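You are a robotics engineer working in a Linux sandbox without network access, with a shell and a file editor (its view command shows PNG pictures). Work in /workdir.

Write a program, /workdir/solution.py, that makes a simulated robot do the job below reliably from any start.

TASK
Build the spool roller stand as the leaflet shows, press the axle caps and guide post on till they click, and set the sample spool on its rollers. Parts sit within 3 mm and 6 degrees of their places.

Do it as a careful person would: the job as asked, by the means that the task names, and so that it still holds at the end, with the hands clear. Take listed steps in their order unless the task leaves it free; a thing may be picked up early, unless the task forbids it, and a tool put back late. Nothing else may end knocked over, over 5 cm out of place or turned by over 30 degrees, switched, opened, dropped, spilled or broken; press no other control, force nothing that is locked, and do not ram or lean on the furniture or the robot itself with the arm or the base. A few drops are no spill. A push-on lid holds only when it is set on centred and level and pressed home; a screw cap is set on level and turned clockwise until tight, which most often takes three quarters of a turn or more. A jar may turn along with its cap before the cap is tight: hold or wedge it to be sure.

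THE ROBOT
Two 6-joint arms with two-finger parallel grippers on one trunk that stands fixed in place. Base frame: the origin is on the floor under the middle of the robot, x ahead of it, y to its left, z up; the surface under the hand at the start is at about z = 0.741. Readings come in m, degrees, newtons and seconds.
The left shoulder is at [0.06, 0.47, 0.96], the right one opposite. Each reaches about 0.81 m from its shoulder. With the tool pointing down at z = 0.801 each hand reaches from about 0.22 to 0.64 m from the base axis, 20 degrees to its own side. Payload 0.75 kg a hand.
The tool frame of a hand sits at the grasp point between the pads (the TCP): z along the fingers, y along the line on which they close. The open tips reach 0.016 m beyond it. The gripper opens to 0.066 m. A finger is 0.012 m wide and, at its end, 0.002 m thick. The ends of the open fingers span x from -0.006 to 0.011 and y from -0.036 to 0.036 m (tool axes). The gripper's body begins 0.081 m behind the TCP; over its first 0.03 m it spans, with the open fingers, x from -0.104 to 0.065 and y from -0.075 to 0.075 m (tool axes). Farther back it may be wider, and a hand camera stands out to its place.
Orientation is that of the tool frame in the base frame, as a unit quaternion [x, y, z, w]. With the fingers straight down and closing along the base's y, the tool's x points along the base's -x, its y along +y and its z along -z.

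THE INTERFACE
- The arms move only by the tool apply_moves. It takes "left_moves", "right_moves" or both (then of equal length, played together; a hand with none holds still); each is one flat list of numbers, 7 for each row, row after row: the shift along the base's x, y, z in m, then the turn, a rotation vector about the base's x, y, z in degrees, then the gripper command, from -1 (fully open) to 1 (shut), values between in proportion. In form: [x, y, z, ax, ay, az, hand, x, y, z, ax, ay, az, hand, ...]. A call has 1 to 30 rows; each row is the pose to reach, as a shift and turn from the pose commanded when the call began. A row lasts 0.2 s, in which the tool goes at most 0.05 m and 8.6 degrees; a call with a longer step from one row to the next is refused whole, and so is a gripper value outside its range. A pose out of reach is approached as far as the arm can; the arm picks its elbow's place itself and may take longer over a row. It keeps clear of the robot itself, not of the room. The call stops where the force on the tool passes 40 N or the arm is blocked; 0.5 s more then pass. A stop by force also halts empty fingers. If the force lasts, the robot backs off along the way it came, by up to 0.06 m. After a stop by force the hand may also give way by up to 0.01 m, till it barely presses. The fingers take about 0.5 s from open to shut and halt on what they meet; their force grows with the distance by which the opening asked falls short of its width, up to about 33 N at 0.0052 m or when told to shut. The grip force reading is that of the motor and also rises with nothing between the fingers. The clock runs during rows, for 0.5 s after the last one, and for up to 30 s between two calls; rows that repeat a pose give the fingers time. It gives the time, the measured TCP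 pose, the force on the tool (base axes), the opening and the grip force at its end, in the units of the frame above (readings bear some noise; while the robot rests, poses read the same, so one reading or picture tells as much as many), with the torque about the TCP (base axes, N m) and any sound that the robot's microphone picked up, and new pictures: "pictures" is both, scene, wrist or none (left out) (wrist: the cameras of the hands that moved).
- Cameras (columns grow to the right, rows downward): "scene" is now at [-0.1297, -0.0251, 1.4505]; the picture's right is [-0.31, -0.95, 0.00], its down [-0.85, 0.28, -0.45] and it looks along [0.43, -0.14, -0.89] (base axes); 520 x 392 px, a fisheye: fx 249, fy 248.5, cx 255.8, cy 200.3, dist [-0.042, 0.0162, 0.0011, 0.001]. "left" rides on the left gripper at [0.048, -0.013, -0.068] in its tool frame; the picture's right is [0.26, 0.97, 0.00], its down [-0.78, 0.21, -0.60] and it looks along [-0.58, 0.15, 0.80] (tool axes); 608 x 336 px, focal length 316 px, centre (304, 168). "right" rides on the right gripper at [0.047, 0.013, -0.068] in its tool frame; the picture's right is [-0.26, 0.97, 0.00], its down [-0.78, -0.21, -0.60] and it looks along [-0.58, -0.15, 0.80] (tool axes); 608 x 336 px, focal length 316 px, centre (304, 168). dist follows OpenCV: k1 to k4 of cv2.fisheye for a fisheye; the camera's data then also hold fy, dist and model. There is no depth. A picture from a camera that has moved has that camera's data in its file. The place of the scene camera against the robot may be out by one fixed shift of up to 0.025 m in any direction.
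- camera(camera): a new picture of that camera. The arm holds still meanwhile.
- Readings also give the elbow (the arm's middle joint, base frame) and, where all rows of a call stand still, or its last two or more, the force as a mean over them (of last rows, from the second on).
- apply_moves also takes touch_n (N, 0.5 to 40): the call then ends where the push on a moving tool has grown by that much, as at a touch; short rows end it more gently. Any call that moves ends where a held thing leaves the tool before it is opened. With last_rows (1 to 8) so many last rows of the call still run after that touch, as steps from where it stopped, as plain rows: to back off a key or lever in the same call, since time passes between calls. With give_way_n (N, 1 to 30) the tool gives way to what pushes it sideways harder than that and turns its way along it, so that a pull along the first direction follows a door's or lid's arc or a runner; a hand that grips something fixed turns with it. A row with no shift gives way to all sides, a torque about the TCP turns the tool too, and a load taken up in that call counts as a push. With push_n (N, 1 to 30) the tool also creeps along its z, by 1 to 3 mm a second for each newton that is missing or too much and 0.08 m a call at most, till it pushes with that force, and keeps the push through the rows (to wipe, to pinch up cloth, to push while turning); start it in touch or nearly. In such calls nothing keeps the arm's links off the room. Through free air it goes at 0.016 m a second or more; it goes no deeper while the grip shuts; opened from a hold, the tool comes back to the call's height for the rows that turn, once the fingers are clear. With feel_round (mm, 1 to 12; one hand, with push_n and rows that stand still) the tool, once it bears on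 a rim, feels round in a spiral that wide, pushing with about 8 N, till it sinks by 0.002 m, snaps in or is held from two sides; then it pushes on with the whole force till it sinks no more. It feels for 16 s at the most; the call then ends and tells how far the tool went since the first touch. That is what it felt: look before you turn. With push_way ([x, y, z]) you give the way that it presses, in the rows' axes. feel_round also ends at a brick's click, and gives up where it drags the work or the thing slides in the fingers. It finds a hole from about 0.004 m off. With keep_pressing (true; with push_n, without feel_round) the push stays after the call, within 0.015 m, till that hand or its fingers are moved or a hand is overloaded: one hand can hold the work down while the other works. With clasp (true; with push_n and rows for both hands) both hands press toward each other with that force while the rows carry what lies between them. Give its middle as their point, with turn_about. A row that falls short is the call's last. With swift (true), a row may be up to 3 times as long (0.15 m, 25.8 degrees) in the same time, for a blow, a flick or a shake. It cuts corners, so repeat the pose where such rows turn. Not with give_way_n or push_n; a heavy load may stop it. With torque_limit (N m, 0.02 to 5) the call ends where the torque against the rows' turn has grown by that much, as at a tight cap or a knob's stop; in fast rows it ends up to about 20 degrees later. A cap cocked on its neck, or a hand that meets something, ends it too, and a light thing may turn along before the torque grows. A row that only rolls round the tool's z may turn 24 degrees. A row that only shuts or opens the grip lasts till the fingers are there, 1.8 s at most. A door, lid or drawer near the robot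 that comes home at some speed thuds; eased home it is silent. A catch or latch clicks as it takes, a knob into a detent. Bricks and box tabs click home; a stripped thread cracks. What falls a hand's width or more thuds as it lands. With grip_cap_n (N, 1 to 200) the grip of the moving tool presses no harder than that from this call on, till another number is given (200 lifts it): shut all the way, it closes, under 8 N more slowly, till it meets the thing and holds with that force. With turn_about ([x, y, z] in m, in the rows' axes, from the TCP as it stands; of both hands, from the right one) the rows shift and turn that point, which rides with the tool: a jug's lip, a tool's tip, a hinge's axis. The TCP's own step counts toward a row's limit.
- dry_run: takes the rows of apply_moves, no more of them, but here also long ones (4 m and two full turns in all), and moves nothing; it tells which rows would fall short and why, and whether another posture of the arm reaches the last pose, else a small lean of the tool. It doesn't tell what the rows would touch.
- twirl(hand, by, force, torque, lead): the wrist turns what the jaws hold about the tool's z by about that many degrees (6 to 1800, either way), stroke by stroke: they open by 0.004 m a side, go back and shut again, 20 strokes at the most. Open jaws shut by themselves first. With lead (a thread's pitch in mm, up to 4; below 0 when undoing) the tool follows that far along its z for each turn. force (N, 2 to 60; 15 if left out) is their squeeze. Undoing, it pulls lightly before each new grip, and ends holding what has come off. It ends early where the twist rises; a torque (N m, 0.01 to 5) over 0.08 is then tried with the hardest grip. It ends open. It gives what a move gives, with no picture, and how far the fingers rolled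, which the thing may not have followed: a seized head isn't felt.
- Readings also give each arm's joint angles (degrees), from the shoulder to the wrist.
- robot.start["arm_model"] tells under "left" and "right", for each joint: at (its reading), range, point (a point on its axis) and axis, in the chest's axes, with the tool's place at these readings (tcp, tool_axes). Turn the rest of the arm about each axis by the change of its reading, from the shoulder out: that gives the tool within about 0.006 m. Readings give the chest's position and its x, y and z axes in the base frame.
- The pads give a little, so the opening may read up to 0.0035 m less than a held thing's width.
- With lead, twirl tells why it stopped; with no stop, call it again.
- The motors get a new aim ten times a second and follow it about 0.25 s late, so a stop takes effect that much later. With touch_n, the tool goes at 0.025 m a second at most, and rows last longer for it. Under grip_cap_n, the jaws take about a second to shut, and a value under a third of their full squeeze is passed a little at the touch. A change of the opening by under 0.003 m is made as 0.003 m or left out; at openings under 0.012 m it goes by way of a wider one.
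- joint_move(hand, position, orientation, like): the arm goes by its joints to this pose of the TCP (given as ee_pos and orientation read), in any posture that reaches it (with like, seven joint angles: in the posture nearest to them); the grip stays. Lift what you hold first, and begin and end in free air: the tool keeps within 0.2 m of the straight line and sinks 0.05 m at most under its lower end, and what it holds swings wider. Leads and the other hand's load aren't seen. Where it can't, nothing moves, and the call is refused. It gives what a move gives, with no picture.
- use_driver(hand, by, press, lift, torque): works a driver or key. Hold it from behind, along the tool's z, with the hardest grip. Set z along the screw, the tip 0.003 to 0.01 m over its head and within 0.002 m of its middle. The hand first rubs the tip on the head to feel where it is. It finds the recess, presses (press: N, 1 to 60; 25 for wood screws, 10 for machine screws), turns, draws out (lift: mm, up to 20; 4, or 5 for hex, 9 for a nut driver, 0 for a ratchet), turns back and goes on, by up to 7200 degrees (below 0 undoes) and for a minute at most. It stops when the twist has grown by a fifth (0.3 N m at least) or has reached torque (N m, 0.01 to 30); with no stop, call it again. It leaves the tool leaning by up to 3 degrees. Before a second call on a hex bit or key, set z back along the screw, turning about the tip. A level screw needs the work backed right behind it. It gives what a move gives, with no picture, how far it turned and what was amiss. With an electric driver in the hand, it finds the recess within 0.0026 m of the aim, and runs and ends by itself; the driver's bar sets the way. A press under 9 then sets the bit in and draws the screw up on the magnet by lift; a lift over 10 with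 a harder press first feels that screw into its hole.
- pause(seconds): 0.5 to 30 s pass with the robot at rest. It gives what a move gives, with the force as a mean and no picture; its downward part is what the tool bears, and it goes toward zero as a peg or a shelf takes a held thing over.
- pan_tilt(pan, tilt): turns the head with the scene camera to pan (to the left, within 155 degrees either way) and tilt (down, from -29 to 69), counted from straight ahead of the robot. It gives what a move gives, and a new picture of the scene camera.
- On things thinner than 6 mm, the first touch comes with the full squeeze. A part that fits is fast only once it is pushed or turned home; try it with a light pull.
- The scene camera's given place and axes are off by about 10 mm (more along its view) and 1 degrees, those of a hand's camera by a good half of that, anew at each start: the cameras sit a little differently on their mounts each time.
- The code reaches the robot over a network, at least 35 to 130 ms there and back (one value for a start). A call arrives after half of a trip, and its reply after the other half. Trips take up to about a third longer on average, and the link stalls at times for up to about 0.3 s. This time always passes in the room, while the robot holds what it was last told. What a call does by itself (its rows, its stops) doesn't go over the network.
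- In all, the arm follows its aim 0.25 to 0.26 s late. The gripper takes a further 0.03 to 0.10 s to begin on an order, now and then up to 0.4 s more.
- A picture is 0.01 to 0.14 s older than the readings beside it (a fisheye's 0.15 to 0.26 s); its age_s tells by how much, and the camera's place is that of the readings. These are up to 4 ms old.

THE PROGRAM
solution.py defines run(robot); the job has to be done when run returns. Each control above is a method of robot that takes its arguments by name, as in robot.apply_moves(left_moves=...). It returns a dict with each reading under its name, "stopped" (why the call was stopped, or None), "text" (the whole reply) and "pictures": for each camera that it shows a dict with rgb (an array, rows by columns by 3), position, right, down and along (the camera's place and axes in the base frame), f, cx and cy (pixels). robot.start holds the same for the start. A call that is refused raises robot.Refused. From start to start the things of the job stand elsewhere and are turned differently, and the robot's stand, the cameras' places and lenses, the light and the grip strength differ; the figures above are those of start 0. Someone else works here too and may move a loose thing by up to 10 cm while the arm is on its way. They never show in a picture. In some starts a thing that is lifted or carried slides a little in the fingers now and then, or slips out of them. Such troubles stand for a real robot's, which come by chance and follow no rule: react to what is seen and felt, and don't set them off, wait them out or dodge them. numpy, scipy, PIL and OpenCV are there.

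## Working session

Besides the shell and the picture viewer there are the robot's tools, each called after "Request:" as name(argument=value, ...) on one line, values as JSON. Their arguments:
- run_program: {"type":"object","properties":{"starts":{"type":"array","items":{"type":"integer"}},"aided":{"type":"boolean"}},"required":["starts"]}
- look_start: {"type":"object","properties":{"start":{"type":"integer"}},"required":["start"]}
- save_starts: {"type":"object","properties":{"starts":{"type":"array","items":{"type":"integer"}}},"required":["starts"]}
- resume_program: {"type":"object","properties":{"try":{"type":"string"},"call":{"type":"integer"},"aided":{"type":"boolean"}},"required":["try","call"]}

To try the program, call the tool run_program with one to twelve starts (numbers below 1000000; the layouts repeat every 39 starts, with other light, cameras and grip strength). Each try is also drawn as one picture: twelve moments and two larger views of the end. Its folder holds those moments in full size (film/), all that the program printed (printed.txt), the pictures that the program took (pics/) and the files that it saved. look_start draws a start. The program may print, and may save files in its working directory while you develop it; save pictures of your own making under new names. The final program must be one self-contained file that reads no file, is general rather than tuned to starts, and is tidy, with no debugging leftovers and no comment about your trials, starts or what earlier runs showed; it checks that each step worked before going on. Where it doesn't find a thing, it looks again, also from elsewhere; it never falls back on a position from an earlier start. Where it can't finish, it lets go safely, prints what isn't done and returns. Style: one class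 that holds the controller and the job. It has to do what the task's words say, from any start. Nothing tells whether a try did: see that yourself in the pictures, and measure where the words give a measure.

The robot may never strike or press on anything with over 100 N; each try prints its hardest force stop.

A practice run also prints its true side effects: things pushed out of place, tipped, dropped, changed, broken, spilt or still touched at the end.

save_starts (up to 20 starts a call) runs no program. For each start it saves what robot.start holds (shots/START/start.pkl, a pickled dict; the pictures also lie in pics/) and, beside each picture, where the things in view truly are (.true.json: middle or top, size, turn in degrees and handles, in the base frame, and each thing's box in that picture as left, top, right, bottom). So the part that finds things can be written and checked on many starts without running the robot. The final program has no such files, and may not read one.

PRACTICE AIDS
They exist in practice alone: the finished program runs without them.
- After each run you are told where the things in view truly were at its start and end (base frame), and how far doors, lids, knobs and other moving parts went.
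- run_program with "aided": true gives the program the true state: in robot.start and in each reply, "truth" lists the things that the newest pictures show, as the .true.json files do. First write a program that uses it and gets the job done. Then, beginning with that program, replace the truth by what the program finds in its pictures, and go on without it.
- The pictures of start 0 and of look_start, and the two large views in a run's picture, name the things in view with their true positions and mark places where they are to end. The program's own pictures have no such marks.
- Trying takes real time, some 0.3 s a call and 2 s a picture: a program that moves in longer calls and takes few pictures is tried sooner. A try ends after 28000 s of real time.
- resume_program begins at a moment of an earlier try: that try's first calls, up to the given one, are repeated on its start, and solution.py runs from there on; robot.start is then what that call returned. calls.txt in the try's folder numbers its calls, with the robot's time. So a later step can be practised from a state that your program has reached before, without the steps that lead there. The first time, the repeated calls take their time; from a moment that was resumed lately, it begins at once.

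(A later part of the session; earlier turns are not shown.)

Request:
resume_program(try="063_start12", call=808, aided=true)

```text
start 12: the program ran to its end; ended at 1221 s after 56 calls; force stops 0; side effects: none; picture: runs/064_start12/film.png
truly, at the start (base frame, m): roller stand base middle [0.444, -0.046, 0.757], turned -107.0 degrees; blue bearing middle [0.413, 0.212, 0.764], turned -160.0 degrees; blue bearing middle [0.438, 0.145, 0.764], turned -160.0 degrees; blue bearing middle [0.474, 0.235, 0.764], turned -160.0 degrees; blue bearing middle [0.499, 0.167, 0.764], turned -160.0 degrees; flanged roller middle [0.552, 0.225, 0.766], turned -160.0 degrees; flanged roller middle [0.618, 0.249, 0.766], turned -160.0 degrees; steel axle middle [0.392, -0.245, 0.762], turned -6.0 degrees; steel axle middle [0.445, -0.249, 0.762], turned -6.0 degrees; small sample spool middle [0.553, -0.254, 0.818], turned -4.0 degrees; filament guide post middle [0.284, -0.068, 0.778], turned -107.0 degrees; bearing rack middle [0.524, 0.215, 0.755], turned -70.0 degrees; axle rack middle [0.5, -0.25, 0.754], turned -94.0 degrees; planet gear middle [0.507, -0.426, 0.757], turned -86.0 degrees
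truly, at the end (base frame, m): roller stand base middle [0.448, 0.042, 0.757], turned -88.0 degrees; blue bearing middle [0.507, 0.08, 0.768], turned 5.0 degrees; blue bearing middle [0.51, 0.008, 0.768], turned 3.0 degrees; blue bearing middle [0.427, 0.078, 0.768], turned 2.0 degrees; flanged roller middle [0.508, 0.045, 0.768], turned 2.0 degrees; flanged roller middle [0.428, 0.041, 0.767], turned -178.0 degrees; steel axle middle [0.508, 0.042, 0.768], turned -178.0 degrees; steel axle middle [0.445, -0.249, 0.762], turned -6.0 degrees; small sample spool middle [0.553, -0.254, 0.818], turned -4.0 degrees; black axle cap middle [0.506, 0.095, 0.768], turned -178.0 degrees; filament guide post middle [0.284, -0.068, 0.778], turned -107.0 degrees; bearing rack middle [0.521, 0.214, 0.755], turned -70.0 degrees; ring gear middle [0.4, -0.526, 0.756], turned -93.0 degrees; axle rack middle [0.5, -0.25, 0.754], turned -94.0 degrees; planet gear middle [0.507, -0.426, 0.757], turned -86.0 degrees; roller stand leaflet middle [0.786, -0.037, 0.877], turned -97.0 degrees
0.8054887101489103 [-0.69  0.19 -0.69]
B447,42 |3 -0 0 t0 |-50 1 0 t0
43 45.3 8.3 B447,43 |3 -0 0 t-1 |-50 1 1 t-1 False
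39.5 44.9 16.0 B447,43 |3 -0 0 t-1 |-49 -0 1 t-1 False
36 44.2 30.9 B448,42 |-36 -2 2 t2 |36 -0 0 t-2 |2 -1 1 t-1 |-51 -2 2 t-2 False
30 43.9 29.6 B448,42 |-36 -2 2 t2 |36 -0 0 t-2 |2 -1 1 t-1 |-50 -2 2 t-2 False
54 53.6 0.1 B448,42 |2 -0 0 t0 |-51 -0 0 t0 False
released B448,42 |2 -0 0 t0 |-51 -0 0 t0
EXC RuntimeError('end') ['build:1377', 'mount:1415']
53 calls 7 pics 1220.5 s; real 75
```

```bash
cd /workdir && python3 - <<'EOF'
import pickle,re,collections
for r in '063_start12','064_start12':
    L=pickle.load(open(f'runs/{r}/log.pkl','rb')); C=collections.Counter()
    for i,(n,_,x) in enumerate(L['calls']):
        if isinstance(x,str): C['R '+x[:100]]+=1; continue
        for l in x['text'].split('\n'):
            k=re.sub(r'[-\d.]+','',l)[:70]
            if not re.match('(left|right)_|time|chest|head',k): C[k]+=1
    print(r,C)
x=[c[2] for c in L['calls'] if c[0]=='camera'][-1]; T=x['truth']; print(type(T), list(T) if isinstance(T,dict) else '')
for t in (T['things'] if isinstance(T,dict) else T):
    if 'cap' in t['name'] or t['name']=='steel axle': print(t)
print([i for i,c in enumerate(L['calls']) if c[0]=='camera'])
EOF
python3 tools/pics.py 064_start12 2 1 30-36 52-56; ls v | head -30
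```

```text
063_start12 Counter({'stops so far: ': 114, 'taken': 18, "left joints allow a turn about the tool's z of: [, ]": 14, "right joints allow a turn about the tool's z of: [, ]": 13, 'R it found no way there; nothing moved': 10, 'heard: snap': 1})
064_start12 Counter({'stops so far: ': 46, "left joints allow a turn about the tool's z of: [, ]": 8, 'taken': 7, "right joints allow a turn about the tool's z of: [, ]": 3})
<class 'list'> 
{'name': 'steel axle', 'centre': [0.508, 0.042, 0.768], 'size': [0.017, 0.02, 0.112], 'yaw': -178.0, 'tilt': 90, 'foot_top_z': [0.756, 0.781]}
{'name': 'steel axle', 'centre': [0.445, -0.249, 0.762], 'size': [0.017, 0.02, 0.112], 'yaw': -6.0, 'tilt': 90, 'foot_top_z': [0.754, 0.771]}
{'name': 'black axle cap', 'centre': [0.506, 0.095, 0.768], 'size': [0.017, 0.02, 0.014], 'yaw': -178.0, 'tilt': 90, 'foot_top_z': [0.757, 0.779]}
[15, 39, 41, 43, 45, 47, 52]
a.png
b.png
```

```bash
cd /workdir && python3 tools/ev.py 063_start12 0 999 'heard|PRINT F[0-4] '; python3 tools/pics.py 064_start12 2 1 15 52; ls -t v | head -1; grep -h heard runs/0*/ev.txt | sed 's/.*TEXT//' | sort | uniq -c
```

```text
64 F0 o-18.2 -.5,.4 w19.1 B445,42 |-37 0 0 t-6 |35 0 0 t5 |1 0 0 t0 |-61 -1 1 t1 False 
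69 F0 o-10.8 -.3,.1 w19.1 B445,42 |-37 0 0 t-5 |35 0 0 t5 |1 0 0 t0 |-54 -0 1 t1 False 
74 F1 o-9.3 .2,-.4 w19.1 B445,42 |-36 -0 0 t-5 |35 0 0 t5 |1 0 0 t0 |-53 1 0 t1 False 
79 F4 o-9.1 .2,-.4 w19.1 B445,42 |-36 -0 0 t-5 |36 0 0 t5 |1 0 0 t0 |-52 1 0 t1 False 
115 TEXT heard: snap 
a.png
      1  heard: snap
```

```bash
cd /workdir && python3 tools/ev.py 063_start12 100 125 'heard|PRINT|>'
```

```text
104 F15 o-7.8 .2,.4 w19.1 B445,41 |2 1 0 t-1 |-51 1 1 t1 False 
111 F17 o-7.9 .1,.4 w19.1 B445,41 |3 -0 0 t-1 |-51 1 1 t1 False 
115 TEXT heard: snap 
120 F19 o-6.6 -.1,.4 w19.1 B445,41 |3 -0 0 t-1 |-50 1 1 t0 False 
```

View /workdir/v/a.png

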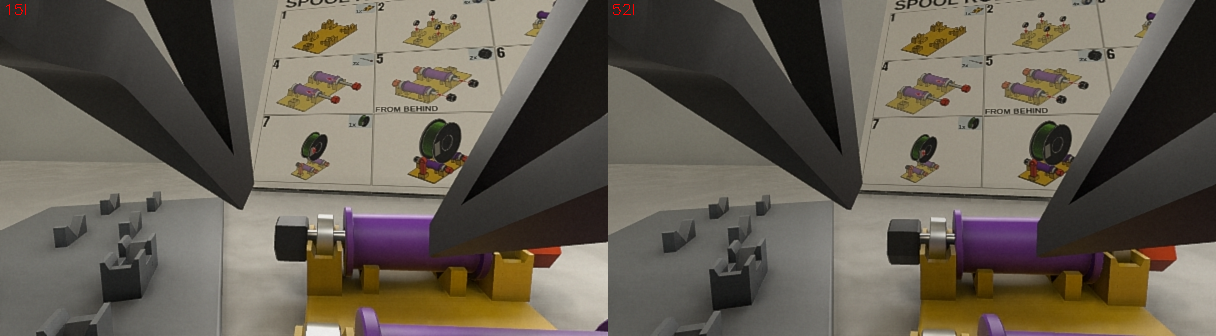

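```bash
cd /workdir && cp -r src /tmp/src_ctx7 && cat > /tmp/e.py <<'EOF'
exec(open('/workdir/tools/ed.py').read())
sub('from functools import cache\n','from functools import cache, partial\n')
sub('''def friction(side, q):''','''def wrench(force, offset=(0, 0, 0)):
    """A force that acts at an offset from the fingertips, with its moment about them."""
    return np.r_[force, np.cross(offset, force)]


def lead(side, q, push):
    """How far the motors must lead the joints to bear the arm and to exert a wrench."""
    return jacobian(side, q, apply(forward(side, q), FINGERTIPS)).T @ push / STIFFNESS - sag(side, q)


def strength(side, point, way):
    """The most newtons with which the soft waist joint lets an arm push at a point."""
    return 7 * DEG * STIFFNESS[0] / max(abs(np.cross(point - SHOULDER[side], way)[2]), 0.28)


def friction(side, q):''')
sub('''def make_kind(''','''def vice(end, side, way, lean, span):
    """The tool pose with one fingertip hooked behind a roller's V block and the other so far out on the axis."""
    outer, inner = np.array([(14 + span, side * 3.5, 23.5), (14, side * 9.5, 14.5)]) * MM
    closing = unit(outer - inner)
    along = apply(pose(turn=closing * -side * lean * DEG), closing * closing[2] - Z)
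    tips = frame((outer + inner) / 2, along, way * closing)
    return end @ tips @ pose(5 * MM * X * np.sign(tips[1, 0] * side) - FINGERTIPS)


def vices(end, span, opening):
    """The grips that squeeze an axle's head or cap toward the stand. The camera's side cannot lean as far down."""
    return [Record(tool=vice(end, side, way, lean, span), opening=opening, cost=(45 - lean) / 8, end=end, side=side,
                   at_span=partial(vice, end, side, way, lean))
            for side, way, lean in product((1, -1), (1, -1), (45, 40, 36))]


def make_kind(''')
sub("grips=pinches((50, 0, 0), Y, 19.5, range(-30, 46, 5), 4))","grips=pinches((49, 0, 0), X, 14, range(-30, 30, 10), -4.4, spare=7))")
f='/workdir/src/40_parts.py'; s=open(f).read(); s=s[:s.index('\nWHOLE =')]+'''

def make_step(kind, seat, way, depth, nose=0 * X, short=0, presses=(), holds=()):
    """A step of the leaflet: a part's seat on the base, the way out of it and how far out the part is free.

    The part goes in nose first and is let go so far short of its seat. Any of the presses then drives
    it home, while the other hand steadies the base by one of the holds.
    """
    return Record(kind=kind, seat=seat, way=way, depth=depth * MM, nose=nose * MM, short=short * MM,
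                  presses=presses, holds=holds)


ROWS = 60, -20
STEPS = [
    *(make_step(BEARING, at(x, y, 24), Z, 13) for y in ROWS for x in (36, -36)),
    *(make_step(ROLLER, at(0, y, 23), Z, 18) for y in ROWS),
    *(make_step(AXLE, at(1, y, 23.8), X, 95, -52 * X, 17, vices(at(y=y), 60, 66),
                pinches((-36, y, 13), Y, 32, (-36, -42, -48, -54), spare=8)) for y in ROWS),
    *(make_step(CAP, at(-51.5, y, 24), -X, 11, 4 * X, 1, vices(at(y=y, turn=Z * 180), 47, 57)) for y in ROWS),
    make_step(POST, at(0, -67, 38.5), Z, 13, -33 * Z, 1, pinches((0, -67, 77), Y, 0, range(-20, 21, 10), spare=0)),
    make_step(SPOOL, at(0, 20, 96), Z, 10)]


'''; open(f,'w').write(s)
sub('''def free_spots(''','''def choose_touch(side, grips, base, obstacles, table):
    """The easiest of these grips on the stand that a hand has room for, or None."""
    plans = [Record(side=side, grip=grip, way=base @ grip.tool @ np.array([np.eye(4), BACK_OFF])) for grip in grips]
    for plan in plans:
        plan.cost = strain(side, plan.way).max() - 2 * (1 + plan.way[0, 2, 2]) + plan.grip.cost
    return next((plan for plan in sorted(plans, key=lambda plan: plan.cost) if plan.cost < np.inf
                 and all(is_clear(side, T, plan.grip.opening, obstacles, table) for T in plan.way)), None)


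def free_spots(''')
sub("push=np.zeros(3), opening","push=np.zeros(6), opening")
fn('command','''
    def command(self, arm, q, way):
        """The motor angles that bring the soft joints to q against weight, friction and the wanted push."""
        push = arm.push + wrench(Z * (arm.load.kind.weight if arm.load else 0))
        return q - arm.offset + lead(arm.side, q, push) + arm.bias + way * (friction(arm.side, q) + arm.drag)
''')
sub("        arm.push = np.zeros(3)\n","        arm.push = np.zeros(6)\n")
sub("""            self.anchor(arm)
            raise""","""            self.anchor(arm)
            self.anchor(self.other(arm))
            raise""")
sub("self.fence, self.heard = robot, 0.741, [], [], ''","self.fence, self.snaps = robot, 0.741, [], [], 0")
sub("        self.heard += reply['text'].lower()\n","        self.snaps += 'snap' in reply['text'] or 'click' in reply['text']\n")
fn('seat_station','''
    def stand(self, stage, base):
        """The bodies of the stand on a base at this pose once so many steps are done, and all other bodies."""
        built = [(BASE.shape, base)] + [(step.kind.shape, base @ step.seat) for step in STEPS[:stage]]
        return built, self.bodies(self.base, *self.parts[:stage]) + self.fence

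    def seat_station(self, number, base):
        """Where a step's part is let go, on a base at this pose."""
        step, (built, around) = STEPS[number], self.stand(number + 1, base)
        return make_station(step.kind, base @ pose(step.way * step.short) @ step.seat @ step.kind.freedom,
                            base[:3, :3] @ step.way * (step.depth + RUN_UP - step.short), self.table, around, built[:-1])
''')
fn('backing','''
    def backing(self, number, base, pusher, extra=()):
        """How the other hand holds the base against a pusher's hand, or None. The stronger both are, the cheaper."""
        step, side = STEPS[number], HANDS[pusher == 'left']
        plan = choose_touch(side, step.holds, base, sum(self.stand(number + 1, base), list(extra)), self.table)
        if plan:
            line = apply(base, step.seat[:3, 3]), base[:3, :3] @ step.way
            plan.strength = min(strength(pusher, *line), strength(side, *line) + TABLE_GRIP)
            plan.cost += (26 / plan.strength) ** 5
        return plan

    def pressing(self, number, base):
        """The best hand and grip for pressing a step's part home, with the backing that it needs; or None."""
        step, plans = STEPS[number], []
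        for side in HANDS:
            plan = choose_touch(side, step.presses, base, sum(self.stand(max(number, self.done) + 1, base), []), self.table)
            if plan:
                plan.backing = step.holds and self.backing(number, base, side, hand_bodies(plan.way[0], OPEN))
                if plan.backing is not None:
                    plan.cost += plan.backing.cost if plan.backing else 0
                    plans.append(plan)
        return min(plans, key=lambda plan: plan.cost, default=None)
''')
fn('step_station','''
    def step_station(self, number, base):
        """A step's seat, with the cost of holding the base added where it has to be held."""
        station = self.seat_station(number, base)
        for costs, side in zip(station.costs, HANDS if STEPS[number].holds else ()):
            backing = self.backing(number, base, side)
            costs += backing.cost if backing else np.inf
        return station
''')
sub("OPEN = 66\n","OPEN = 66\nHOLD_DOWN, TABLE_GRIP = 18, 7\n")
sub("pinches((-36, y, 13), Y, 32, (-36, -42, -48, -54), spare=8)) for y in ROWS),","[grip for lean in (36, 42, 48, 54)\n                 for grip in pinches((-36, y, 13), Y, 32, [-lean], cost=(54 - lean) / 12, spare=8)]) for y in ROWS),")
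fn('back_up','''
    def hold_base(self, backing):
        """Grips the base and presses it onto the table; returns the arm that does."""
        arm = self.arms[backing.side]
        self.reach_for(arm, backing.grip)
        self.close_on(arm, self.base, backing.grip)
        arm.stay = arm.q
        self.brace(arm, 0 * X)
        return arm

    def reach_for(self, arm, grip):
        """Brings an empty hand before a grip on the stand, and sees from there just where the stand is."""
        self.set_fingers(arm, grip.opening)
        self.travel(arm, self.base.pose @ grip.tool @ BACK_OFF)
        if not self.recheck(self.base, self.look(arm)):
            raise RuntimeError('the base does not show where it should be')

    def brace(self, arm, force):
        """Has the hand on the base return what the table's friction does not take of a force."""
        arm.push = wrench(unit(force) * max(norm(force) / 2, norm(force) - TABLE_GRIP) - Z * HOLD_DOWN)
        self.drive(arm, arm.stay, free=False)
''')
fn('press','''
    def feed(self, arm, goal, way, limit, helper=None):
        """Pushes the hand in against a way out, toward a pose or till a snap; returns how far it stays short.

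        The soft arm would swerve if it were just sent beyond what stops it. So what a stride falls
        short by is turned into a push straight along the way, up to a limit in newtons.
        """
        def miss():
            given = apply(helper.pose - forward(helper.side, helper.stay), FINGERTIPS) * [1, 1, 0] if helper else 0
            return apply(arm.pose - goal, FINGERTIPS) - given

        force, stride, trim, snaps = 0, MM, np.zeros(3), self.snaps
        while force < limit and miss() @ way > 0 and self.snaps == snaps and norm(np.cross(miss(), way)) < 8 * MM:
            before = miss()
            if helper:
                self.brace(helper, way * force)
            arm.push = wrench(-way * force)
            shift = apply(arm.pose - goal, FINGERTIPS) - before + way * (before @ way - stride) + trim
            self.drive(arm, inverse(arm.side, pose(shift) @ goal), free=False)
            gain = (before - miss()) @ way
            print('dbg feed', round(force, 1), (self.base.pose[:3, :3].T @ miss() / MM).round(1), round(arm.width / MM, 1))
            trim = np.clip(trim - 0.3 * (miss() - way * (miss() @ way)), -2 * MM, 2 * MM)
            lag = stride - gain + 1.5 * MM * (gain < 2.5 * MM)
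            force = max(0, force + min(lag / softness(arm.side, arm.q, way), 2) + 0.3 * (gain < MM))
            stride = np.clip(gain, 0.5 * MM, 4 * MM)
            if miss() @ way < 3 * MM:
                limit = min(limit, force + 3)
        short = miss() @ way
        self.ease_off()
        return short

    def squeeze(self, arm, grip, helper, limit):
        """Shuts the fingers like a vice, till a snap or till they get no further.

        The hand follows as the span shrinks. Where the base is held, the arm adds a push of its own.
        """
        end, snaps = self.base.pose @ grip.end, self.snaps
        way, trim, push, stalls = end[:3, 0], np.zeros(3), 0, 0
        while self.snaps == snaps and stalls < (2 if arm.width < 47 * MM else 6) and arm.width > 38 * MM:
            before, hardest = arm.width, arm.opening < arm.width / MM - 8
            if not hardest:
                self.set_fingers(arm, arm.opening - 3.2)
            clamp, span = self.reply[arm.side + '_grip_force'], arm.width / MM - 1
            push = min(push + 5, 15 + 2 * stalls, 0.7 * clamp, limit)
            tool = self.base.pose @ grip.at_span(span)
            miss = apply(arm.pose - tool, FINGERTIPS)
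            trim = np.clip(trim - 0.5 * (miss - way * (miss @ way)), -3 * MM, 3 * MM)
            tool = pose(way * (miss @ way - 0.7 * MM * bool(helper)) + trim) @ tool
            contacts = np.array([(15 + span, 3.5 * grip.side, 23.5), (14, 13 * grip.side, 11.5)]) * MM
            outer, inner = apply(end, contacts) - apply(tool, FINGERTIPS)
            if helper:
                self.brace(helper, way * push * 1.2)
                arm.push = wrench(-way * (clamp + push / 2), outer) + wrench(way * (clamp - push / 2) - Z * 0.3 * push, inner)
            self.drive(arm, inverse(arm.side, tool), free=False)
            stalls += hardest and before - arm.width < 0.4 * MM
            print('dbg vice', round(push), round(clamp), round(arm.width / MM, 1), (end[:3, :3].T @ miss / MM).round(1))
        self.set_fingers(arm, arm.width / MM - 2.5)
        self.ease_off()

    def press_home(self, number):
        """Presses a step's part, which sits loosely in its place, all the way in."""
        step, plan = STEPS[number], self.pressing(number, self.base.pose)
        if not plan:
            raise RuntimeError(f'no hand can press the {step.kind.name} home')
        arm, grip = self.arms[plan.side], plan.grip
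        self.park(arm if plan.backing else self.other(arm))
        helper = plan.backing and self.hold_base(plan.backing)
        self.reach_for(arm, grip)
        tool = self.base.pose @ grip.tool
        self.approach(arm, tool)
        if step.kind is POST:
            self.feed(arm, pose(-Z * 12 * MM) @ tool, Z, 32)
        else:
            self.squeeze(arm, grip, helper, plan.backing.strength if helper else 0)
        self.release(arm, grip.opening and min(OPEN, arm.width / MM + 7))
        if helper:
            self.release(helper, plan.backing.grip.opening)
''')
fn('ease_off','''
    def ease_off(self):
        """Takes the push off both hands where they are."""
        holds = [(arm, arm.q, arm.push) for arm in self.arms.values() if arm.push.any()]
        for share, (arm, q, push) in product((0.8, 0.6, 0.4, 0.2, 0), holds):
            arm.push = push * share
            self.drive(arm, q, free=False)
''')
fn('close_on','''
    def approach(self, arm, tool):
        """Goes in along the fingers from just behind a tool pose."""
        self.glide(arm, tool @ pose(-Z * 18 * MM), within=1.2 * MM)
        self.glide(arm, tool @ pose(-Z * 2 * MM), stride=9 * MM)
        self.glide(arm, tool, within=0.7 * MM)

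    def close_on(self, arm, thing, grip):
        self.approach(arm, thing.pose @ grip.tool)
        self.set_fingers(arm, 0)
        if not -4 * MM < arm.width - grip.width < 2 * MM:
            self.release(arm, grip.opening)
            raise RuntimeError(f'the fingers missed the {thing.kind.name}')
''')
fn('release','''
    def release(self, arm, opening):
        self.ease_off()
        arm.load = None
        self.set_fingers(arm, opening)
        self.glide(arm, arm.pose @ BACK_OFF, stride=16 * MM)
''')
sub("""        self.release(arm, plan.grip)
        self.shift(thing, goal)""","""        self.release(arm, plan.grip.opening)
        self.shift(thing, goal)""")
fn('insert','''
    def insert(self, arm, grip, number, seat):
        """Brings the load into its seat; where it snags, draws it out, measures anew and tries again."""
        def holding(out):
            return self.holding_at(arm, self.base.pose @ pose(step.way * out) @ seat)

        def advance(out, **how):
            self.glide(arm, holding(out), focus=apply(self.base.pose @ pose(step.way * out) @ seat, step.nose), **how)
            return (inv(self.base.pose) @ arm.load.pose - seat)[:3, 3] @ step.way < out + 6 * MM

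        step = STEPS[number]
        for _ in range(3):
            self.line_up(arm, grip, step, seat)
            backing = step.holds and self.backing(number, self.base.pose, arm.side)
            if backing:
                known = self.base.pose
                helper = self.hold_base(backing)
                self.shift(self.base, known)
                self.recheck(self.base, self.look(arm), SLID)
            advance(step.depth + RUN_UP - 2 * MM, within=1.2 * MM)
            advance(step.depth + 2 * MM, stride=3 * MM, within=0.7 * MM)
            if backing:
                advance(step.depth - MM, free=False)
                self.feed(arm, holding(step.short - MM), self.base.pose[:3, :3] @ step.way, backing.strength, helper)
                self.release(arm, grip.opening)
                return self.release(helper, backing.grip.opening)
            if all(advance(out, free=False) for out in np.linspace(step.depth, step.short - MM, 4)[1:]):
                return self.release(arm, grip.opening)
            advance(step.depth + RUN_UP, stride=4 * MM, free=False)
        raise RuntimeError(f'the {step.kind.name} does not go in')

    def seat_error(self, number):
        """Looks at a step's part on the stand: how far out of its seat it is, how far aside and how askew."""
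        step, thing = STEPS[number], self.parts[number]
        view = self.view_of(apply(thing.pose, -step.nose * 0.5), 0.17 + step.kind.shape.radius)
        self.recheck(self.base, view)
        found = self.recheck(thing, view, certainty((3, 3, 3, 3, 3, 3)))
        offset = inv(self.base.pose) @ thing.pose
        print('seat', number, bool(found), ((offset - step.seat)[:3, 3] / MM).round(1), (np.cross(offset[:3, 0], X) / DEG).round(1))
''')
fn('mount','''
    def mount(self, number):
        """Does one step of the leaflet and checks it."""
        step, thing, base = STEPS[number], self.parts[number], self.base.pose
        plan = self.pick(thing, self.step_station(number, base))
        self.insert(self.arms[plan.side], plan.grip, number, pose(-step.way * step.short) @ inv(base) @ plan.poses[1])
        thing.on = self.base
        self.seat_error(number)
        if step.presses:
            self.press_home(number)
            thing.pose[:3, 3] = apply(self.base.pose, step.seat[:3, 3])
            self.seat_error(number)
''')
sub("seat = self.seat_station(STEPS[n], n, T, STEPS[n].depth + RUN_UP)\n                bounds[k] = max(bounds[k], grip_costs(picks[n], seat).min() - least[n].cost)","bounds[k] = max(bounds[k], grip_costs(picks[n], self.seat_station(n, T)).min() - least[n].cost)")
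sub("""                    worst = max(worst, plan.cost - least[n].cost) if plan else np.inf
""","""                    worst = max(worst, plan.cost - least[n].cost) if plan else np.inf
                if worst < limit and STEPS[n].presses:
                    plan = self.pressing(n, spots[k])
                    worst = max(worst, plan.cost) if plan else np.inf
""")
fsub('/workdir/tools/hook.py',"move_to_spot press line_up","move_to_spot press_home line_up")
fsub('/workdir/tools/hook.py',"    for h in HANDS: vars(b.arms[h]).update","    for h in HANDS: b.arms[h].push = np.zeros(6); vars(b.arms[h]).update")
EOF
python3 /tmp/e.py && ./build.sh && cat tools/feas2.py; cat tools/dev.py | head -20; cat tools/lay.py | head
```

```text
__name__='x'; exec(open('/workdir/tools/feas.py').read())
ims=[]
for s in map(int,sys.argv[1:]):
    th,z=layout(s); t0=time.time(); base=[t for t in th if t.kind is BASE][0]; parts=[]
    for st in STEPS: parts.append([t for t in th if t.kind is st.kind and t not in parts][0])
    def obs(i): return [(t.kind.shape,t.pose) for t in th if t is not base and t not in parts[:i+1]]
    picks=[make_station(p.kind,p.pose@p.kind.alike,LIFT,z,obs(i)) for i,p in enumerate(parts)]
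    floor=[choose_grip(p) for p in picks]
    def seat(i,B,extra=[],j=None,way=None):
        st=STEPS[i]; j=i if j is None else j
        return make_station(st.kind,B@st.seat@st.kind.freedom,B[:3,:3]@st.way*(st.depth+RUN_UP if way is None else way),z,obs(j)+extra,[(BASE.shape,B)]+[(x.kind.shape,B@x.seat) for x in STEPS[:j] if x is not st])
    outline=np.vstack([apply(t.pose,t.kind.shape.corners) for t in th])
    S=free_spots(BASE,outline,obs(-1),z,.02,turns(Z,24)); t1=time.time()
    if None in floor: print(s,'unpickable',[i for i,f in enumerate(floor) if f is None]); continue
    order=[8,6,5,11,10,9,7,4,0,1,2,3]; lb=[]
    for B in S:
        m=0
        for i in order:
            m=max(m,grip_costs(picks[i],seat(i,B)).min()-floor[i].cost)
            if m>6: break
        lb.append(m)
    t2=time.time(); best=6;res=None;n=0
    for k in np.argsort(lb):
        if lb[k]>best-.1: break
        B=S[k]; P={}; n+=1
        for i in order:
            extra=[]
            if STEPS[i].kind is CAP:
                st=seat(i-2,B,j=i,way=0); st.costs[0]=np.inf
                st.costs+=np.array([2*(g.tool[0,2]+1) for g in AXLE.grips])[:,None]
                h=choose_grip(st)
                if h is None: break
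                extra=hand_bodies(h.poses[0]@h.grip.tool,h.grip.opening); P['h']=h
            st=seat(i,B,extra)
            if extra: st.costs[1]=np.inf
            P[i]=choose_grip(st,picks[i],limit=best+floor[i].cost)
            if P[i] is None: break
        else: best=max(P[i].cost-floor[i].cost for i in order); res=B,P
    lean=lambda p:f"{np.degrees(np.arcsin(p.grip.tool[0,2])):.0f}{'+-'[int(p.grip.tool[0,0]<0)]}"
    print(s,len(S),(np.array(lb)<6).sum(),n,f'{t1-t0:.0f} {t2-t1:.0f} {time.time()-t2:.0f}s',None if res is None else f"{best:.1f} ({res[0][0,3]:.2f},{res[0][1,3]:.2f},{twist(res[0])[5]/DEG:.0f}) "+' '.join(f'{res[1][i].side[0]}{res[1][i].cost:.1f}' for i in (0,4,5,6,7,8,9,10,11))+' leans '+' '.join(lean(res[1][i]) for i in (6,7,'h',8,9)),flush=True)
import glob,pickle,json,sys,time
import os; os.environ['OPENBLAS_NUM_THREADS']='1'
_src=''.join(open(f).read() for f in sorted(glob.glob('/workdir/src/[0-9]*.py'))); open('/tmp/all.py','w').write(_src); exec(compile(_src,'/tmp/all.py','exec'))
if os.path.exists('/workdir/v/a.png'): os.remove('/workdir/v/a.png')
np.set_printoptions(precision=2,suppress=True,linewidth=200)
U=np.repeat([MM,DEG],3)
def campose(p):
    T=np.eye(4); T[:3,:3]=Rotation.from_matrix(np.array([p['right'],p['down'],p['along']]).T).as_matrix(); T[:3,3]=p['position']; return T
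def pview(p,cam=None): return make_view(p['rgb'],campose(p) if cam is None else cam,p['f'],(p['cx']-.5,p['cy']-.5))
def draw(view,items,sc=2,size=None,rot=True):
    im=cv2.resize((np.clip(view.rgb[...,::-1]*.85,0,1)**.75*255).astype(np.uint8),None,fx=sc,fy=sc,interpolation=cv2.INTER_CUBIC); c=None
    for shape,T in items:
        e=visible_edges(view,shape,T,[b for b in items if b[1] is not T]); uv=project(view,apply(T,e.points))[0]
        if c is None and len(uv): c=(uv.max(0)+uv.min(0))/2
        for q,o,p in zip(uv,e.outer,e.paint): cv2.circle(im,tuple(np.round(((q+.5)*sc-.5)*8).astype(int)),6,(0,255,255) if p=='unseen' else (0,255,0) if o else (255,255,0),-1,cv2.LINE_AA,3)
    if size:
        if c is None: c=view.centre
        im=cv2.getRectSubPix(im,(size[0],size[1]),tuple(np.round(c*sc)+.5))
    return np.ascontiguousarray(im[::-1,::-1]) if rot else im
def mont(ims,cols,f='/workdir/v/a.png'):
import json,glob,sys
def things(s):
    seen={}
    for f in glob.glob(f'/workdir/shots/{s}/pics/*.true.json'):
        for t in json.load(open(f))['things']:
            seen[(t['name'],tuple(t['centre']))]=t
    return sorted(seen.values(),key=lambda t:t['name'])
if __name__=='__main__':
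    for s in map(int,sys.argv[1:]):
        print('---',s)
```

```bash
cd /workdir && cat > tools/feas3.py <<'EOF'
_m=__name__; __name__='x'; exec(open('/workdir/tools/feas.py').read())
def builder(s):
    th,z=layout(s); b=Builder(Record(start=pickle.load(open(f'/workdir/shots/{s}/start.pkl','rb')))); b.table=z; b.things=th
    for t in th: t.lost=False; t.number=t.name
    b.base=[t for t in th if t.kind is BASE][0]; br,ar=[[t for t in th if t.kind is k][0] for k in (BEARING_RACK,AXLE_RACK)]
    behind=frame(Z*z+b.base.pose[:3,3]*[1,1,0],Z,np.cross(Z,ar.pose[:3,3]-br.pose[:3,3]))
    b.fence=[(LEAFLET,behind@pose(Y*(max(apply(inv(behind)@T,sh.corners)[:,1].max() for sh,T in b.bodies())+.005)))]
    b.outline=np.vstack([apply(T,sh.corners) for sh,T in b.bodies()])
    for st in STEPS: b.parts.append(next(t for t in th if t.kind is st.kind and not any(t is p for p in b.parts)))
    return b
def where(B): return f'({B[0,3]:.2f},{B[1,3]:.2f},{twist(B)[5]/DEG:.0f})'
def report(b,B,ns=range(12)):
    o=''
    for n in ns:
        pk=b.pick_station(b.parts[n],b.base,*b.parts[:n]); l=choose_grip(pk); p=choose_grip(b.step_station(n,B),pk)
        o+=' X' if not l else ' -' if not p else f' {p.side[0]}{p.cost-l.cost:.0f}'
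        if STEPS[n].presses: p=b.pressing(n,B); o+='/-' if not p else f'/{p.side[0]}{p.cost:.0f}'
    k=[b.backing(n,B,'right') for n in (6,7)]
    return where(B)+o+' F'+str([round(x.strength) if x else 0 for x in k])
if _m=='__main__':
    for s in map(int,sys.argv[1:]):
        b=builder(s); t0=time.time(); B=b.best_spot(range(12)); print(s,f'{time.time()-t0:.0f}s',where(b.base.pose),None if B is None else report(b,B),flush=True)
EOF
(python3 tools/feas3.py 12 0 1 2 3 4 > /tmp/a.txt 2>&1 &  python3 tools/feas3.py 5 6 7 8 9 10 > /tmp/b.txt 2>&1; wait); cat /tmp/a.txt /tmp/b.txt | tail -30
```

```text
12 6s (0.44,-0.05,-107) (0.40,0.04,-90) l0 l0 l0 l0 l0 l0 r3/r4 r1/r2 l0/l1 l0/l1 r0/l0 r1 F[22, 27]
0 3s (0.49,-0.02,17) None
1 7s (0.41,0.03,-45) (0.36,0.04,-105) l0 l0 l0 l0 l0 l0 r1/r2 r1/r1 l0/l1 l0/l1 r0/r0 r2 F[26, 30]
2 7s (0.33,-0.00,-2) (0.34,0.00,-105) l0 l0 l0 l0 l0 l0 r1/r2 r1/r1 l0/l1 l0/l1 r0/r0 r0 F[26, 31]
3 5s (0.46,-0.03,111) (0.38,-0.02,-105) l1 l0 l0 l0 l0 l0 r2/r3 r1/r1 l0/l1 l0/l1 r0/r0 r0 F[25, 28]
4 3s (0.41,0.01,90) (0.34,-0.02,-105) l1 l0 l0 l0 l0 l0 r1/r2 r2/r2 l0/l1 l0/l1 r0/r0 r0 F[26, 30]
5 2s (0.51,0.06,-34) None
6 3s (0.43,0.02,69) (0.38,0.04,-90) l0 l0 l0 l0 l0 l0 r2/r3 r1/r1 l0/l1 l0/l1 r0/l0 r1 F[23, 29]
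7 4s (0.57,-0.02,13) (0.34,0.02,-90) l0 l0 l0 l0 l0 l0 r2/r2 r1/r1 l0/l1 l0/l1 r0/l0 r0 F[26, 31]
8 5s (0.38,-0.08,151) (0.32,0.00,-90) l0 l0 l0 l0 l0 l0 r1/r2 r1/r1 l0/l1 l0/l1 r0/r0 r0 F[27, 31]
9 2s (0.49,-0.16,152) None
10 9s (0.36,-0.07,41) (0.32,0.00,-105) l0 l0 l0 l0 l0 l0 r1/r2 r1/r1 l0/l1 l0/l1 r0/r0 r0 F[27, 31]
```

```bash
cd /workdir && python3 tools/resume.py 025_start12 6
```

```text
025_start12 call 338
```

Request:
resume_program(try="025_start12", call=338, aided=true)

```text
start 12: the program ran to its end; ended at 1094 s after 368 calls; force stops 0; side effects: rs base is still touched; picture: runs/065_start12/film.png
truly, at the start (base frame, m): roller stand base middle [0.444, -0.046, 0.757], turned -107.0 degrees; blue bearing middle [0.413, 0.212, 0.764], turned -160.0 degrees; blue bearing middle [0.438, 0.145, 0.764], turned -160.0 degrees; blue bearing middle [0.474, 0.235, 0.764], turned -160.0 degrees; blue bearing middle [0.499, 0.167, 0.764], turned -160.0 degrees; flanged roller middle [0.552, 0.225, 0.766], turned -160.0 degrees; flanged roller middle [0.618, 0.249, 0.766], turned -160.0 degrees; steel axle middle [0.392, -0.245, 0.762], turned -6.0 degrees; steel axle middle [0.445, -0.249, 0.762], turned -6.0 degrees; small sample spool middle [0.553, -0.254, 0.818], turned -4.0 degrees; filament guide post middle [0.284, -0.068, 0.778], turned -107.0 degrees; bearing rack middle [0.524, 0.215, 0.755], turned -70.0 degrees; axle rack middle [0.5, -0.25, 0.754], turned -94.0 degrees; planet gear middle [0.507, -0.426, 0.757], turned -86.0 degrees
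truly, at the end (base frame, m): roller stand base middle [0.438, 0.046, 0.757], turned -90.0 degrees; blue bearing middle [0.498, 0.081, 0.768], turned 0.0 degrees; blue bearing middle [0.498, 0.01, 0.768], turned 0.0 degrees; blue bearing middle [0.418, 0.082, 0.768], turned 0.0 degrees; blue bearing middle [0.418, 0.01, 0.768], turned 9.0 degrees; flanged roller middle [0.498, 0.045, 0.767], turned 0.0 degrees; flanged roller middle [0.418, 0.047, 0.767], turned 180.0 degrees; steel axle middle [0.501, -0.05, 0.76], turned -87.0 degrees; steel axle middle [0.418, -0.04, 0.761], turned -89.0 degrees; small sample spool middle [0.553, -0.254, 0.818], turned -4.0 degrees; black axle cap middle [0.333, 0.035, 0.753], turned 94.0 degrees; filament guide post middle [0.284, -0.068, 0.778], turned -107.0 degrees; bearing rack middle [0.521, 0.214, 0.755], turned -70.0 degrees; axle rack middle [0.5, -0.25, 0.754], turned -94.0 degrees; roller stand leaflet middle [0.786, -0.037, 0.877], turned -97.0 degrees
dbg feed 0 [78.   0.5 -0.2] 12.9
dbg feed 0.9 [78.1  0.6  0.5] 12.9
dbg feed 1.8 [78.2  0.4  0.1] 12.9
dbg feed 2.7 [78.2 -0.4 -0.5] 12.9
dbg feed 3.6 [77.9 -0.6 -0.3] 12.9
dbg feed 4.4 [78.1 -0.2  0.4] 12.9
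dbg feed 5.3 [78.  -0.   0.7] 12.9
dbg feed 6.1 [78.   0.1  0.5] 12.9
dbg feed 7.0 [77.8 -0.7 -0.3] 12.9
dbg feed 7.8 [77.9 -0.  -0.3] 12.9
dbg feed 8.7 [77.8  0.6  0.8] 12.9
dbg feed 9.5 [77.9  1.1  1.1] 12.9
dbg feed 10.4 [77.9  0.3  0.7] 12.9
dbg feed 11.3 [77.7  0.2 -0.1] 12.9
dbg feed 12.1 [77.7 -0.5 -0. ] 12.9
dbg feed 13.0 [77.7 -0.2  0.1] 12.9
dbg feed 13.8 [77.7  0.4  0.1] 12.9
dbg feed 14.7 [78.  -0.4 -0.6] 12.9
dbg feed 15.6 [77.9  0.4 -0.2] 12.9
dbg feed 16.5 [77.9  0.3 -0.3] 12.9
dbg feed 17.3 [77.7 -0.2 -0.5] 12.9
dbg feed 18.2 [77.8 -0.6 -0.4] 12.9
dbg feed 19.0 [77.7  0.5  0.6] 12.9
dbg vice 0 0 63.0 [-0.6 -0.7 -1. ]
dbg vice 0 0 60.0 [-1.5  0.1  0.8]
dbg vice 0 0 55.9 [-1.3 -1.8 -1. ]
dbg vice 0 0 53.1 [-1.2 -0.3 -0.3]
dbg vice 0 0 50.1 [-1.3  0.5  0.5]
dbg vice 0 1 47.1 [-1.4 -0.5 -0.2]
dbg vice 0 0 44.2 [-2.1 -0.5  0.5]
dbg vice 0 0 40.0 [-1.9  0.6 -0.1]
dbg vice 0 0 37.0 [-2.7  0.6  0.6]
dbg feed 0 [76.8  0.1  0.3] 12.9
dbg feed 0.5 [75.7  0.6  0.6] 12.9
dbg feed 1.1 [74.2  0.1  1. ] 12.9
dbg feed 1.4 [74.2  0.6  0.2] 12.9
dbg feed 2.9 [74.2  0.6 -0.1] 12.9
dbg feed 3.9 [74.2  0.1  0.2] 12.9
dbg feed 4.9 [73.9  0.6  0.6] 12.9
dbg feed 5.9 [73.7 -0.2  0.8] 12.9
dbg feed 6.8 [73.3  0.   0.8] 12.9
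dbg feed 7.7 [72.9  0.2  0.7] 12.9
dbg feed 8.6 [72.9  1.   0.5] 12.9
dbg feed 9.6 [73.   0.7  0.3] 12.9
dbg feed 10.7 [73.1  0.7  0.3] 12.9
dbg feed 11.8 [73.1  0.6  0.1] 12.9
dbg feed 12.8 [73.1  0.4  0.1] 12.9
dbg feed 13.8 [73.  -0.3 -0.1] 12.9
dbg feed 14.8 [72.7 -0.2  0. ] 12.9
dbg feed 15.8 [72.2 -0.2 -0. ] 12.9
dbg feed 16.6 [71.2 -0.6  0.3] 12.9
dbg feed 17.3 [70.5 -0.9  0.5] 12.9
dbg feed 18.2 [70.4 -0.5  0.3] 12.9
dbg feed 19.3 [70.   0.1  0.6] 12.9
dbg feed 20.2 [70.   0.3  0.6] 12.9
dbg feed 21.2 [70.   0.2  0.6] 12.9
dbg feed 22.2 [69.8  0.5  0.7] 12.9
dbg feed 23.2 [69.7  0.3  0.7] 12.9
dbg feed 24.2 [69.5  0.3  0.8] 12.9
EXC RuntimeError('the base does not show where it should be') ['build:1500', 'mount:1441', 'press_home:1376', 'reach_for:1303']
365 calls 17 pics 1093.7 s; real 493
```

```bash
cd /workdir && sed -i "s/if str(a\[0\]) not in ('short', 'seat', 'dbg')/if not str(a[0]).startswith(('short', 'seat', 'dbg'))/" tools/hook.py; python3 tools/ev.py 065_start12 0 330 '^(?!sfit|PRINT dbg|REFUSED|TEXT)'; python3 tools/ev.py 049_start12 0 100 '^(?!sfit|REFUSED|TEXT|>)' | head -20; cat tools/fits.py
```

```text
0 > mount 6 
0 > pick axle axle 
5 f0 axle rack .73/375 d [-.5 1.7 -1.2 0 -.1 .7] err[1.7 2.4 -.6] 
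5 f1 axle .62/128 d [-.4 0 -.1 0 0 .8] err[1.3 .9 -.9] tilt 90 
5 > close_on right axle 
15 width 12.9 grasp err [.6 -.3 -.4 0 .1 -.2] 
18 > line_up right axle 
29 f2 base .92/562 d [.2 0 0 -.1 -.3 -.1] err[2.5 1.1 .8] 
29 f3 base .00/0 d [0 0 0 0 0 0] err[2.5 1.1 .8] 
29 f4 base .00/0 d [0 0 0 0 0 0] err[2.5 1.1 .8] 
29 f5 base .92/561 d [.1 0 .1 0 -.1 0] err[2.5 1.1 .9] 
29 f6 axle .85/112 d [2.5 -.5 -1.8 -1.2 -2.8 -2.4] err[5 1.8 -2.8] tilt 89 
29 f7 axle .36/104 d [-.7 0 .6 .2 -1.5 .6] err[4.3 1.8 -2.2] tilt 89 
29 f8 axle .35/104 d [-.7 0 .6 .2 -1.5 .6] err[4.3 1.8 -2.2] tilt 89 
34 f9 base .84/274 d [-.2 .3 .2 -.2 -.3 0] err[2.3 1.4 1] 
34 > close_on left base 
44 width 32.2 grasp err [-.3 0 .1 -.1 -.2 .2] 
46 f10 base .00/0 d [0 0 0 0 0 0] err[2.5 1.1 .8] 
46 f11 base .00/0 d [0 0 0 0 0 0] err[2.5 1.1 .8] 
113 > release right 21 
118 > release left 40 
128 f12 base .72/268 d [-.7 3.2 -.1 0 0 -1] err[1.8 1.2 .7] 
128 f13 axle .76/166 d [1.3 .4 -3.8 1 -.5 1.1] err[-.3 2.5 4.6] tilt 83 
128 seat 6 True [91.2 1.7 -3.7] [0 -.8 -1.1] 
128 > press_home 6 
133 f14 base .74/296 d [.6 .4 .2 -.2 -.4 .4] err[2.3 1.7 .9] 
133 > close_on left base 
141 width 32.2 grasp err [.2 -.4 0 -.4 0 0] 
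146 f15 base .58/504 d [-.2 -.2 .3 .4 .2 -.1] err[2.2 1.4 1.2] 
199 > release right 41 
204 > release left 40 
215 f16 base .82/505 d [-.2 -.3 0 -.1 -.1 0] err[2 1.1 1.2] 
215 f17 axle .20/46 d [-.1 -.4 -1.3 1.7 -.1 .8] err[-1.2 93.4 7.9] tilt 83 
215 f18 axle .17/47 d [-.1 -.4 -.4 1.2 .1 .8] err[-1.2 93.5 8.8] tilt 83 
215 seat 6 False [0 0 0] [0 -.8 -1.1] 
215 > mount 7 
215 > pick axle axle 
222 f19 axle rack .80/258 d [.2 -1 .1 .1 .2 -.6] err[2 1.4 -.5] 
222 f20 axle .81/186 d [.1 -.1 .3 .1 0 0] err[2 1.1 -.1] tilt 90 
222 > close_on right axle 
233 width 12.9 grasp err [-.1 -.3 .1 .2 .1 0] 
236 > line_up right axle 
245 f21 base .88/467 d [.2 .5 -.4 -.2 .1 0] err[2.2 1.6 .9] 
245 f22 base .74/38 d [-.2 0 0 0 .1 -.1] err[2 1.6 .9] 
245 f23 base .88/467 d [.2 -.1 -.1 -.1 0 .1] err[2.2 1.5 .8] 
245 f24 axle .81/147 d [-.3 .2 1.1 .3 2.7 .2] err[2.4 1.3 1.1] tilt 90 
245 f25 axle .46/85 d [0 .1 -.3 .3 .1 0] err[2.4 1.4 .8] tilt 90 
249 f26 base .82/358 d [-.2 -.6 .1 -.2 -.1 0] err[1.8 1 1] 
249 > close_on left base 
256 width 32.2 grasp err [1.5 -.8 .4 -.1 .1 -.1] 
258 f27 base .71/38 d [-.8 0 0 0 0 .1] err[2.2 1.6 .9] 
329 > release right 21 
6 f0 axle rack .76/278 d [.1 .3 -.5 -.1 -.3 .1] err[2.4 1 0] 
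6 f1 axle .81/183 d [-.2 0 .3 .1 0 0] err[2.1 .6 -.2] tilt 90 
13 width 12.9 grasp err [.2 -.7 .1 -.2 -.3 .1] 
26 f2 base .93/415 d [.4 0 .2 -.1 -.3 -.2] err[2.6 1 .9] 
26 f3 base .74/38 d [-.4 .2 .1 0 0 0] err[2.2 1.3 1] 
26 f4 base .92/415 d [.5 -.2 0 0 -.1 .1] err[2.6 1.1 1] 
26 f5 axle .88/136 d [-.7 .2 3.1 .9 1.5 .4] err[1.9 1.5 2.8] tilt 90 
26 f6 axle .90/74 d [.3 .2 -.6 .3 .7 0] err[2.2 1.7 2.3] tilt 90 
30 f7 base .82/338 d [.2 .3 -.2 -.1 -.3 .1] err[2.3 1.5 .9] 
37 width 32.2 grasp err [.4 -.2 .3 -.1 0 -.3] 
39 f8 base .73/37 d [-.2 .2 0 0 0 -.1] err[2 1.5 1] 
48 right [0 .61 -.79] [0 1 0 .59 0 -.81] [np.float64(-.44), np.float64(-.44)] 
56 F2/-6 o90.6 -.3,1.6 w12.9 B438,41 |36 0 1 t2 |91 0 1 t0 
63 F3/0 o89.7 -.0,-1 w12.9 B438,41 |35 0 0 t3 |90 0 -1 t-1 
70 F6/1 o89.4 -.3,.4 w12.9 B438,41 |35 0 0 t6 |89 0 0 t0 
77 F8/17 o88.9 .0,-.1 w12.9 B438,41 |35 0 0 t6 |89 0 0 t-1 
84 F11/11 o88.7 -.3,-.8 w12.9 B438,42 |36 0 0 t6 |89 0 -1 t-1 
91 F13/15 o87.5 -.6,.5 w12.9 B438,42 |36 0 0 t6 |88 0 0 t0 
98 F15/25 o85.5 -.1,.5 w12.9 B438,42 |35 0 0 t6 |86 0 0 t0 
# usage: fits.py RUN cols scale WxH|- fit...
exec(open('/workdir/tools/replay.py').read()); L=load(sys.argv[1]); ims=[]
for i in sys.argv[5:]:
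    if ':' in i: L=load(i.split(':')[0]); i=i.split(':')[1]
    b,t,V,F=restore(L,int(i))
    for v in V: ims.append(show(b,t,v,F['pose'],float(sys.argv[3]),None if sys.argv[4]=='-' else tuple(map(int,sys.argv[4].split('x'))))); cv2.putText(ims[-1],i,(3,14),0,.5,(0,0,255),1)
mont(ims,int(sys.argv[2]))
```

```bash
cd /workdir && python3 tools/fits.py 065_start12 2 1.6 560x300 6 8 24 25
```

```text
(no output)
```

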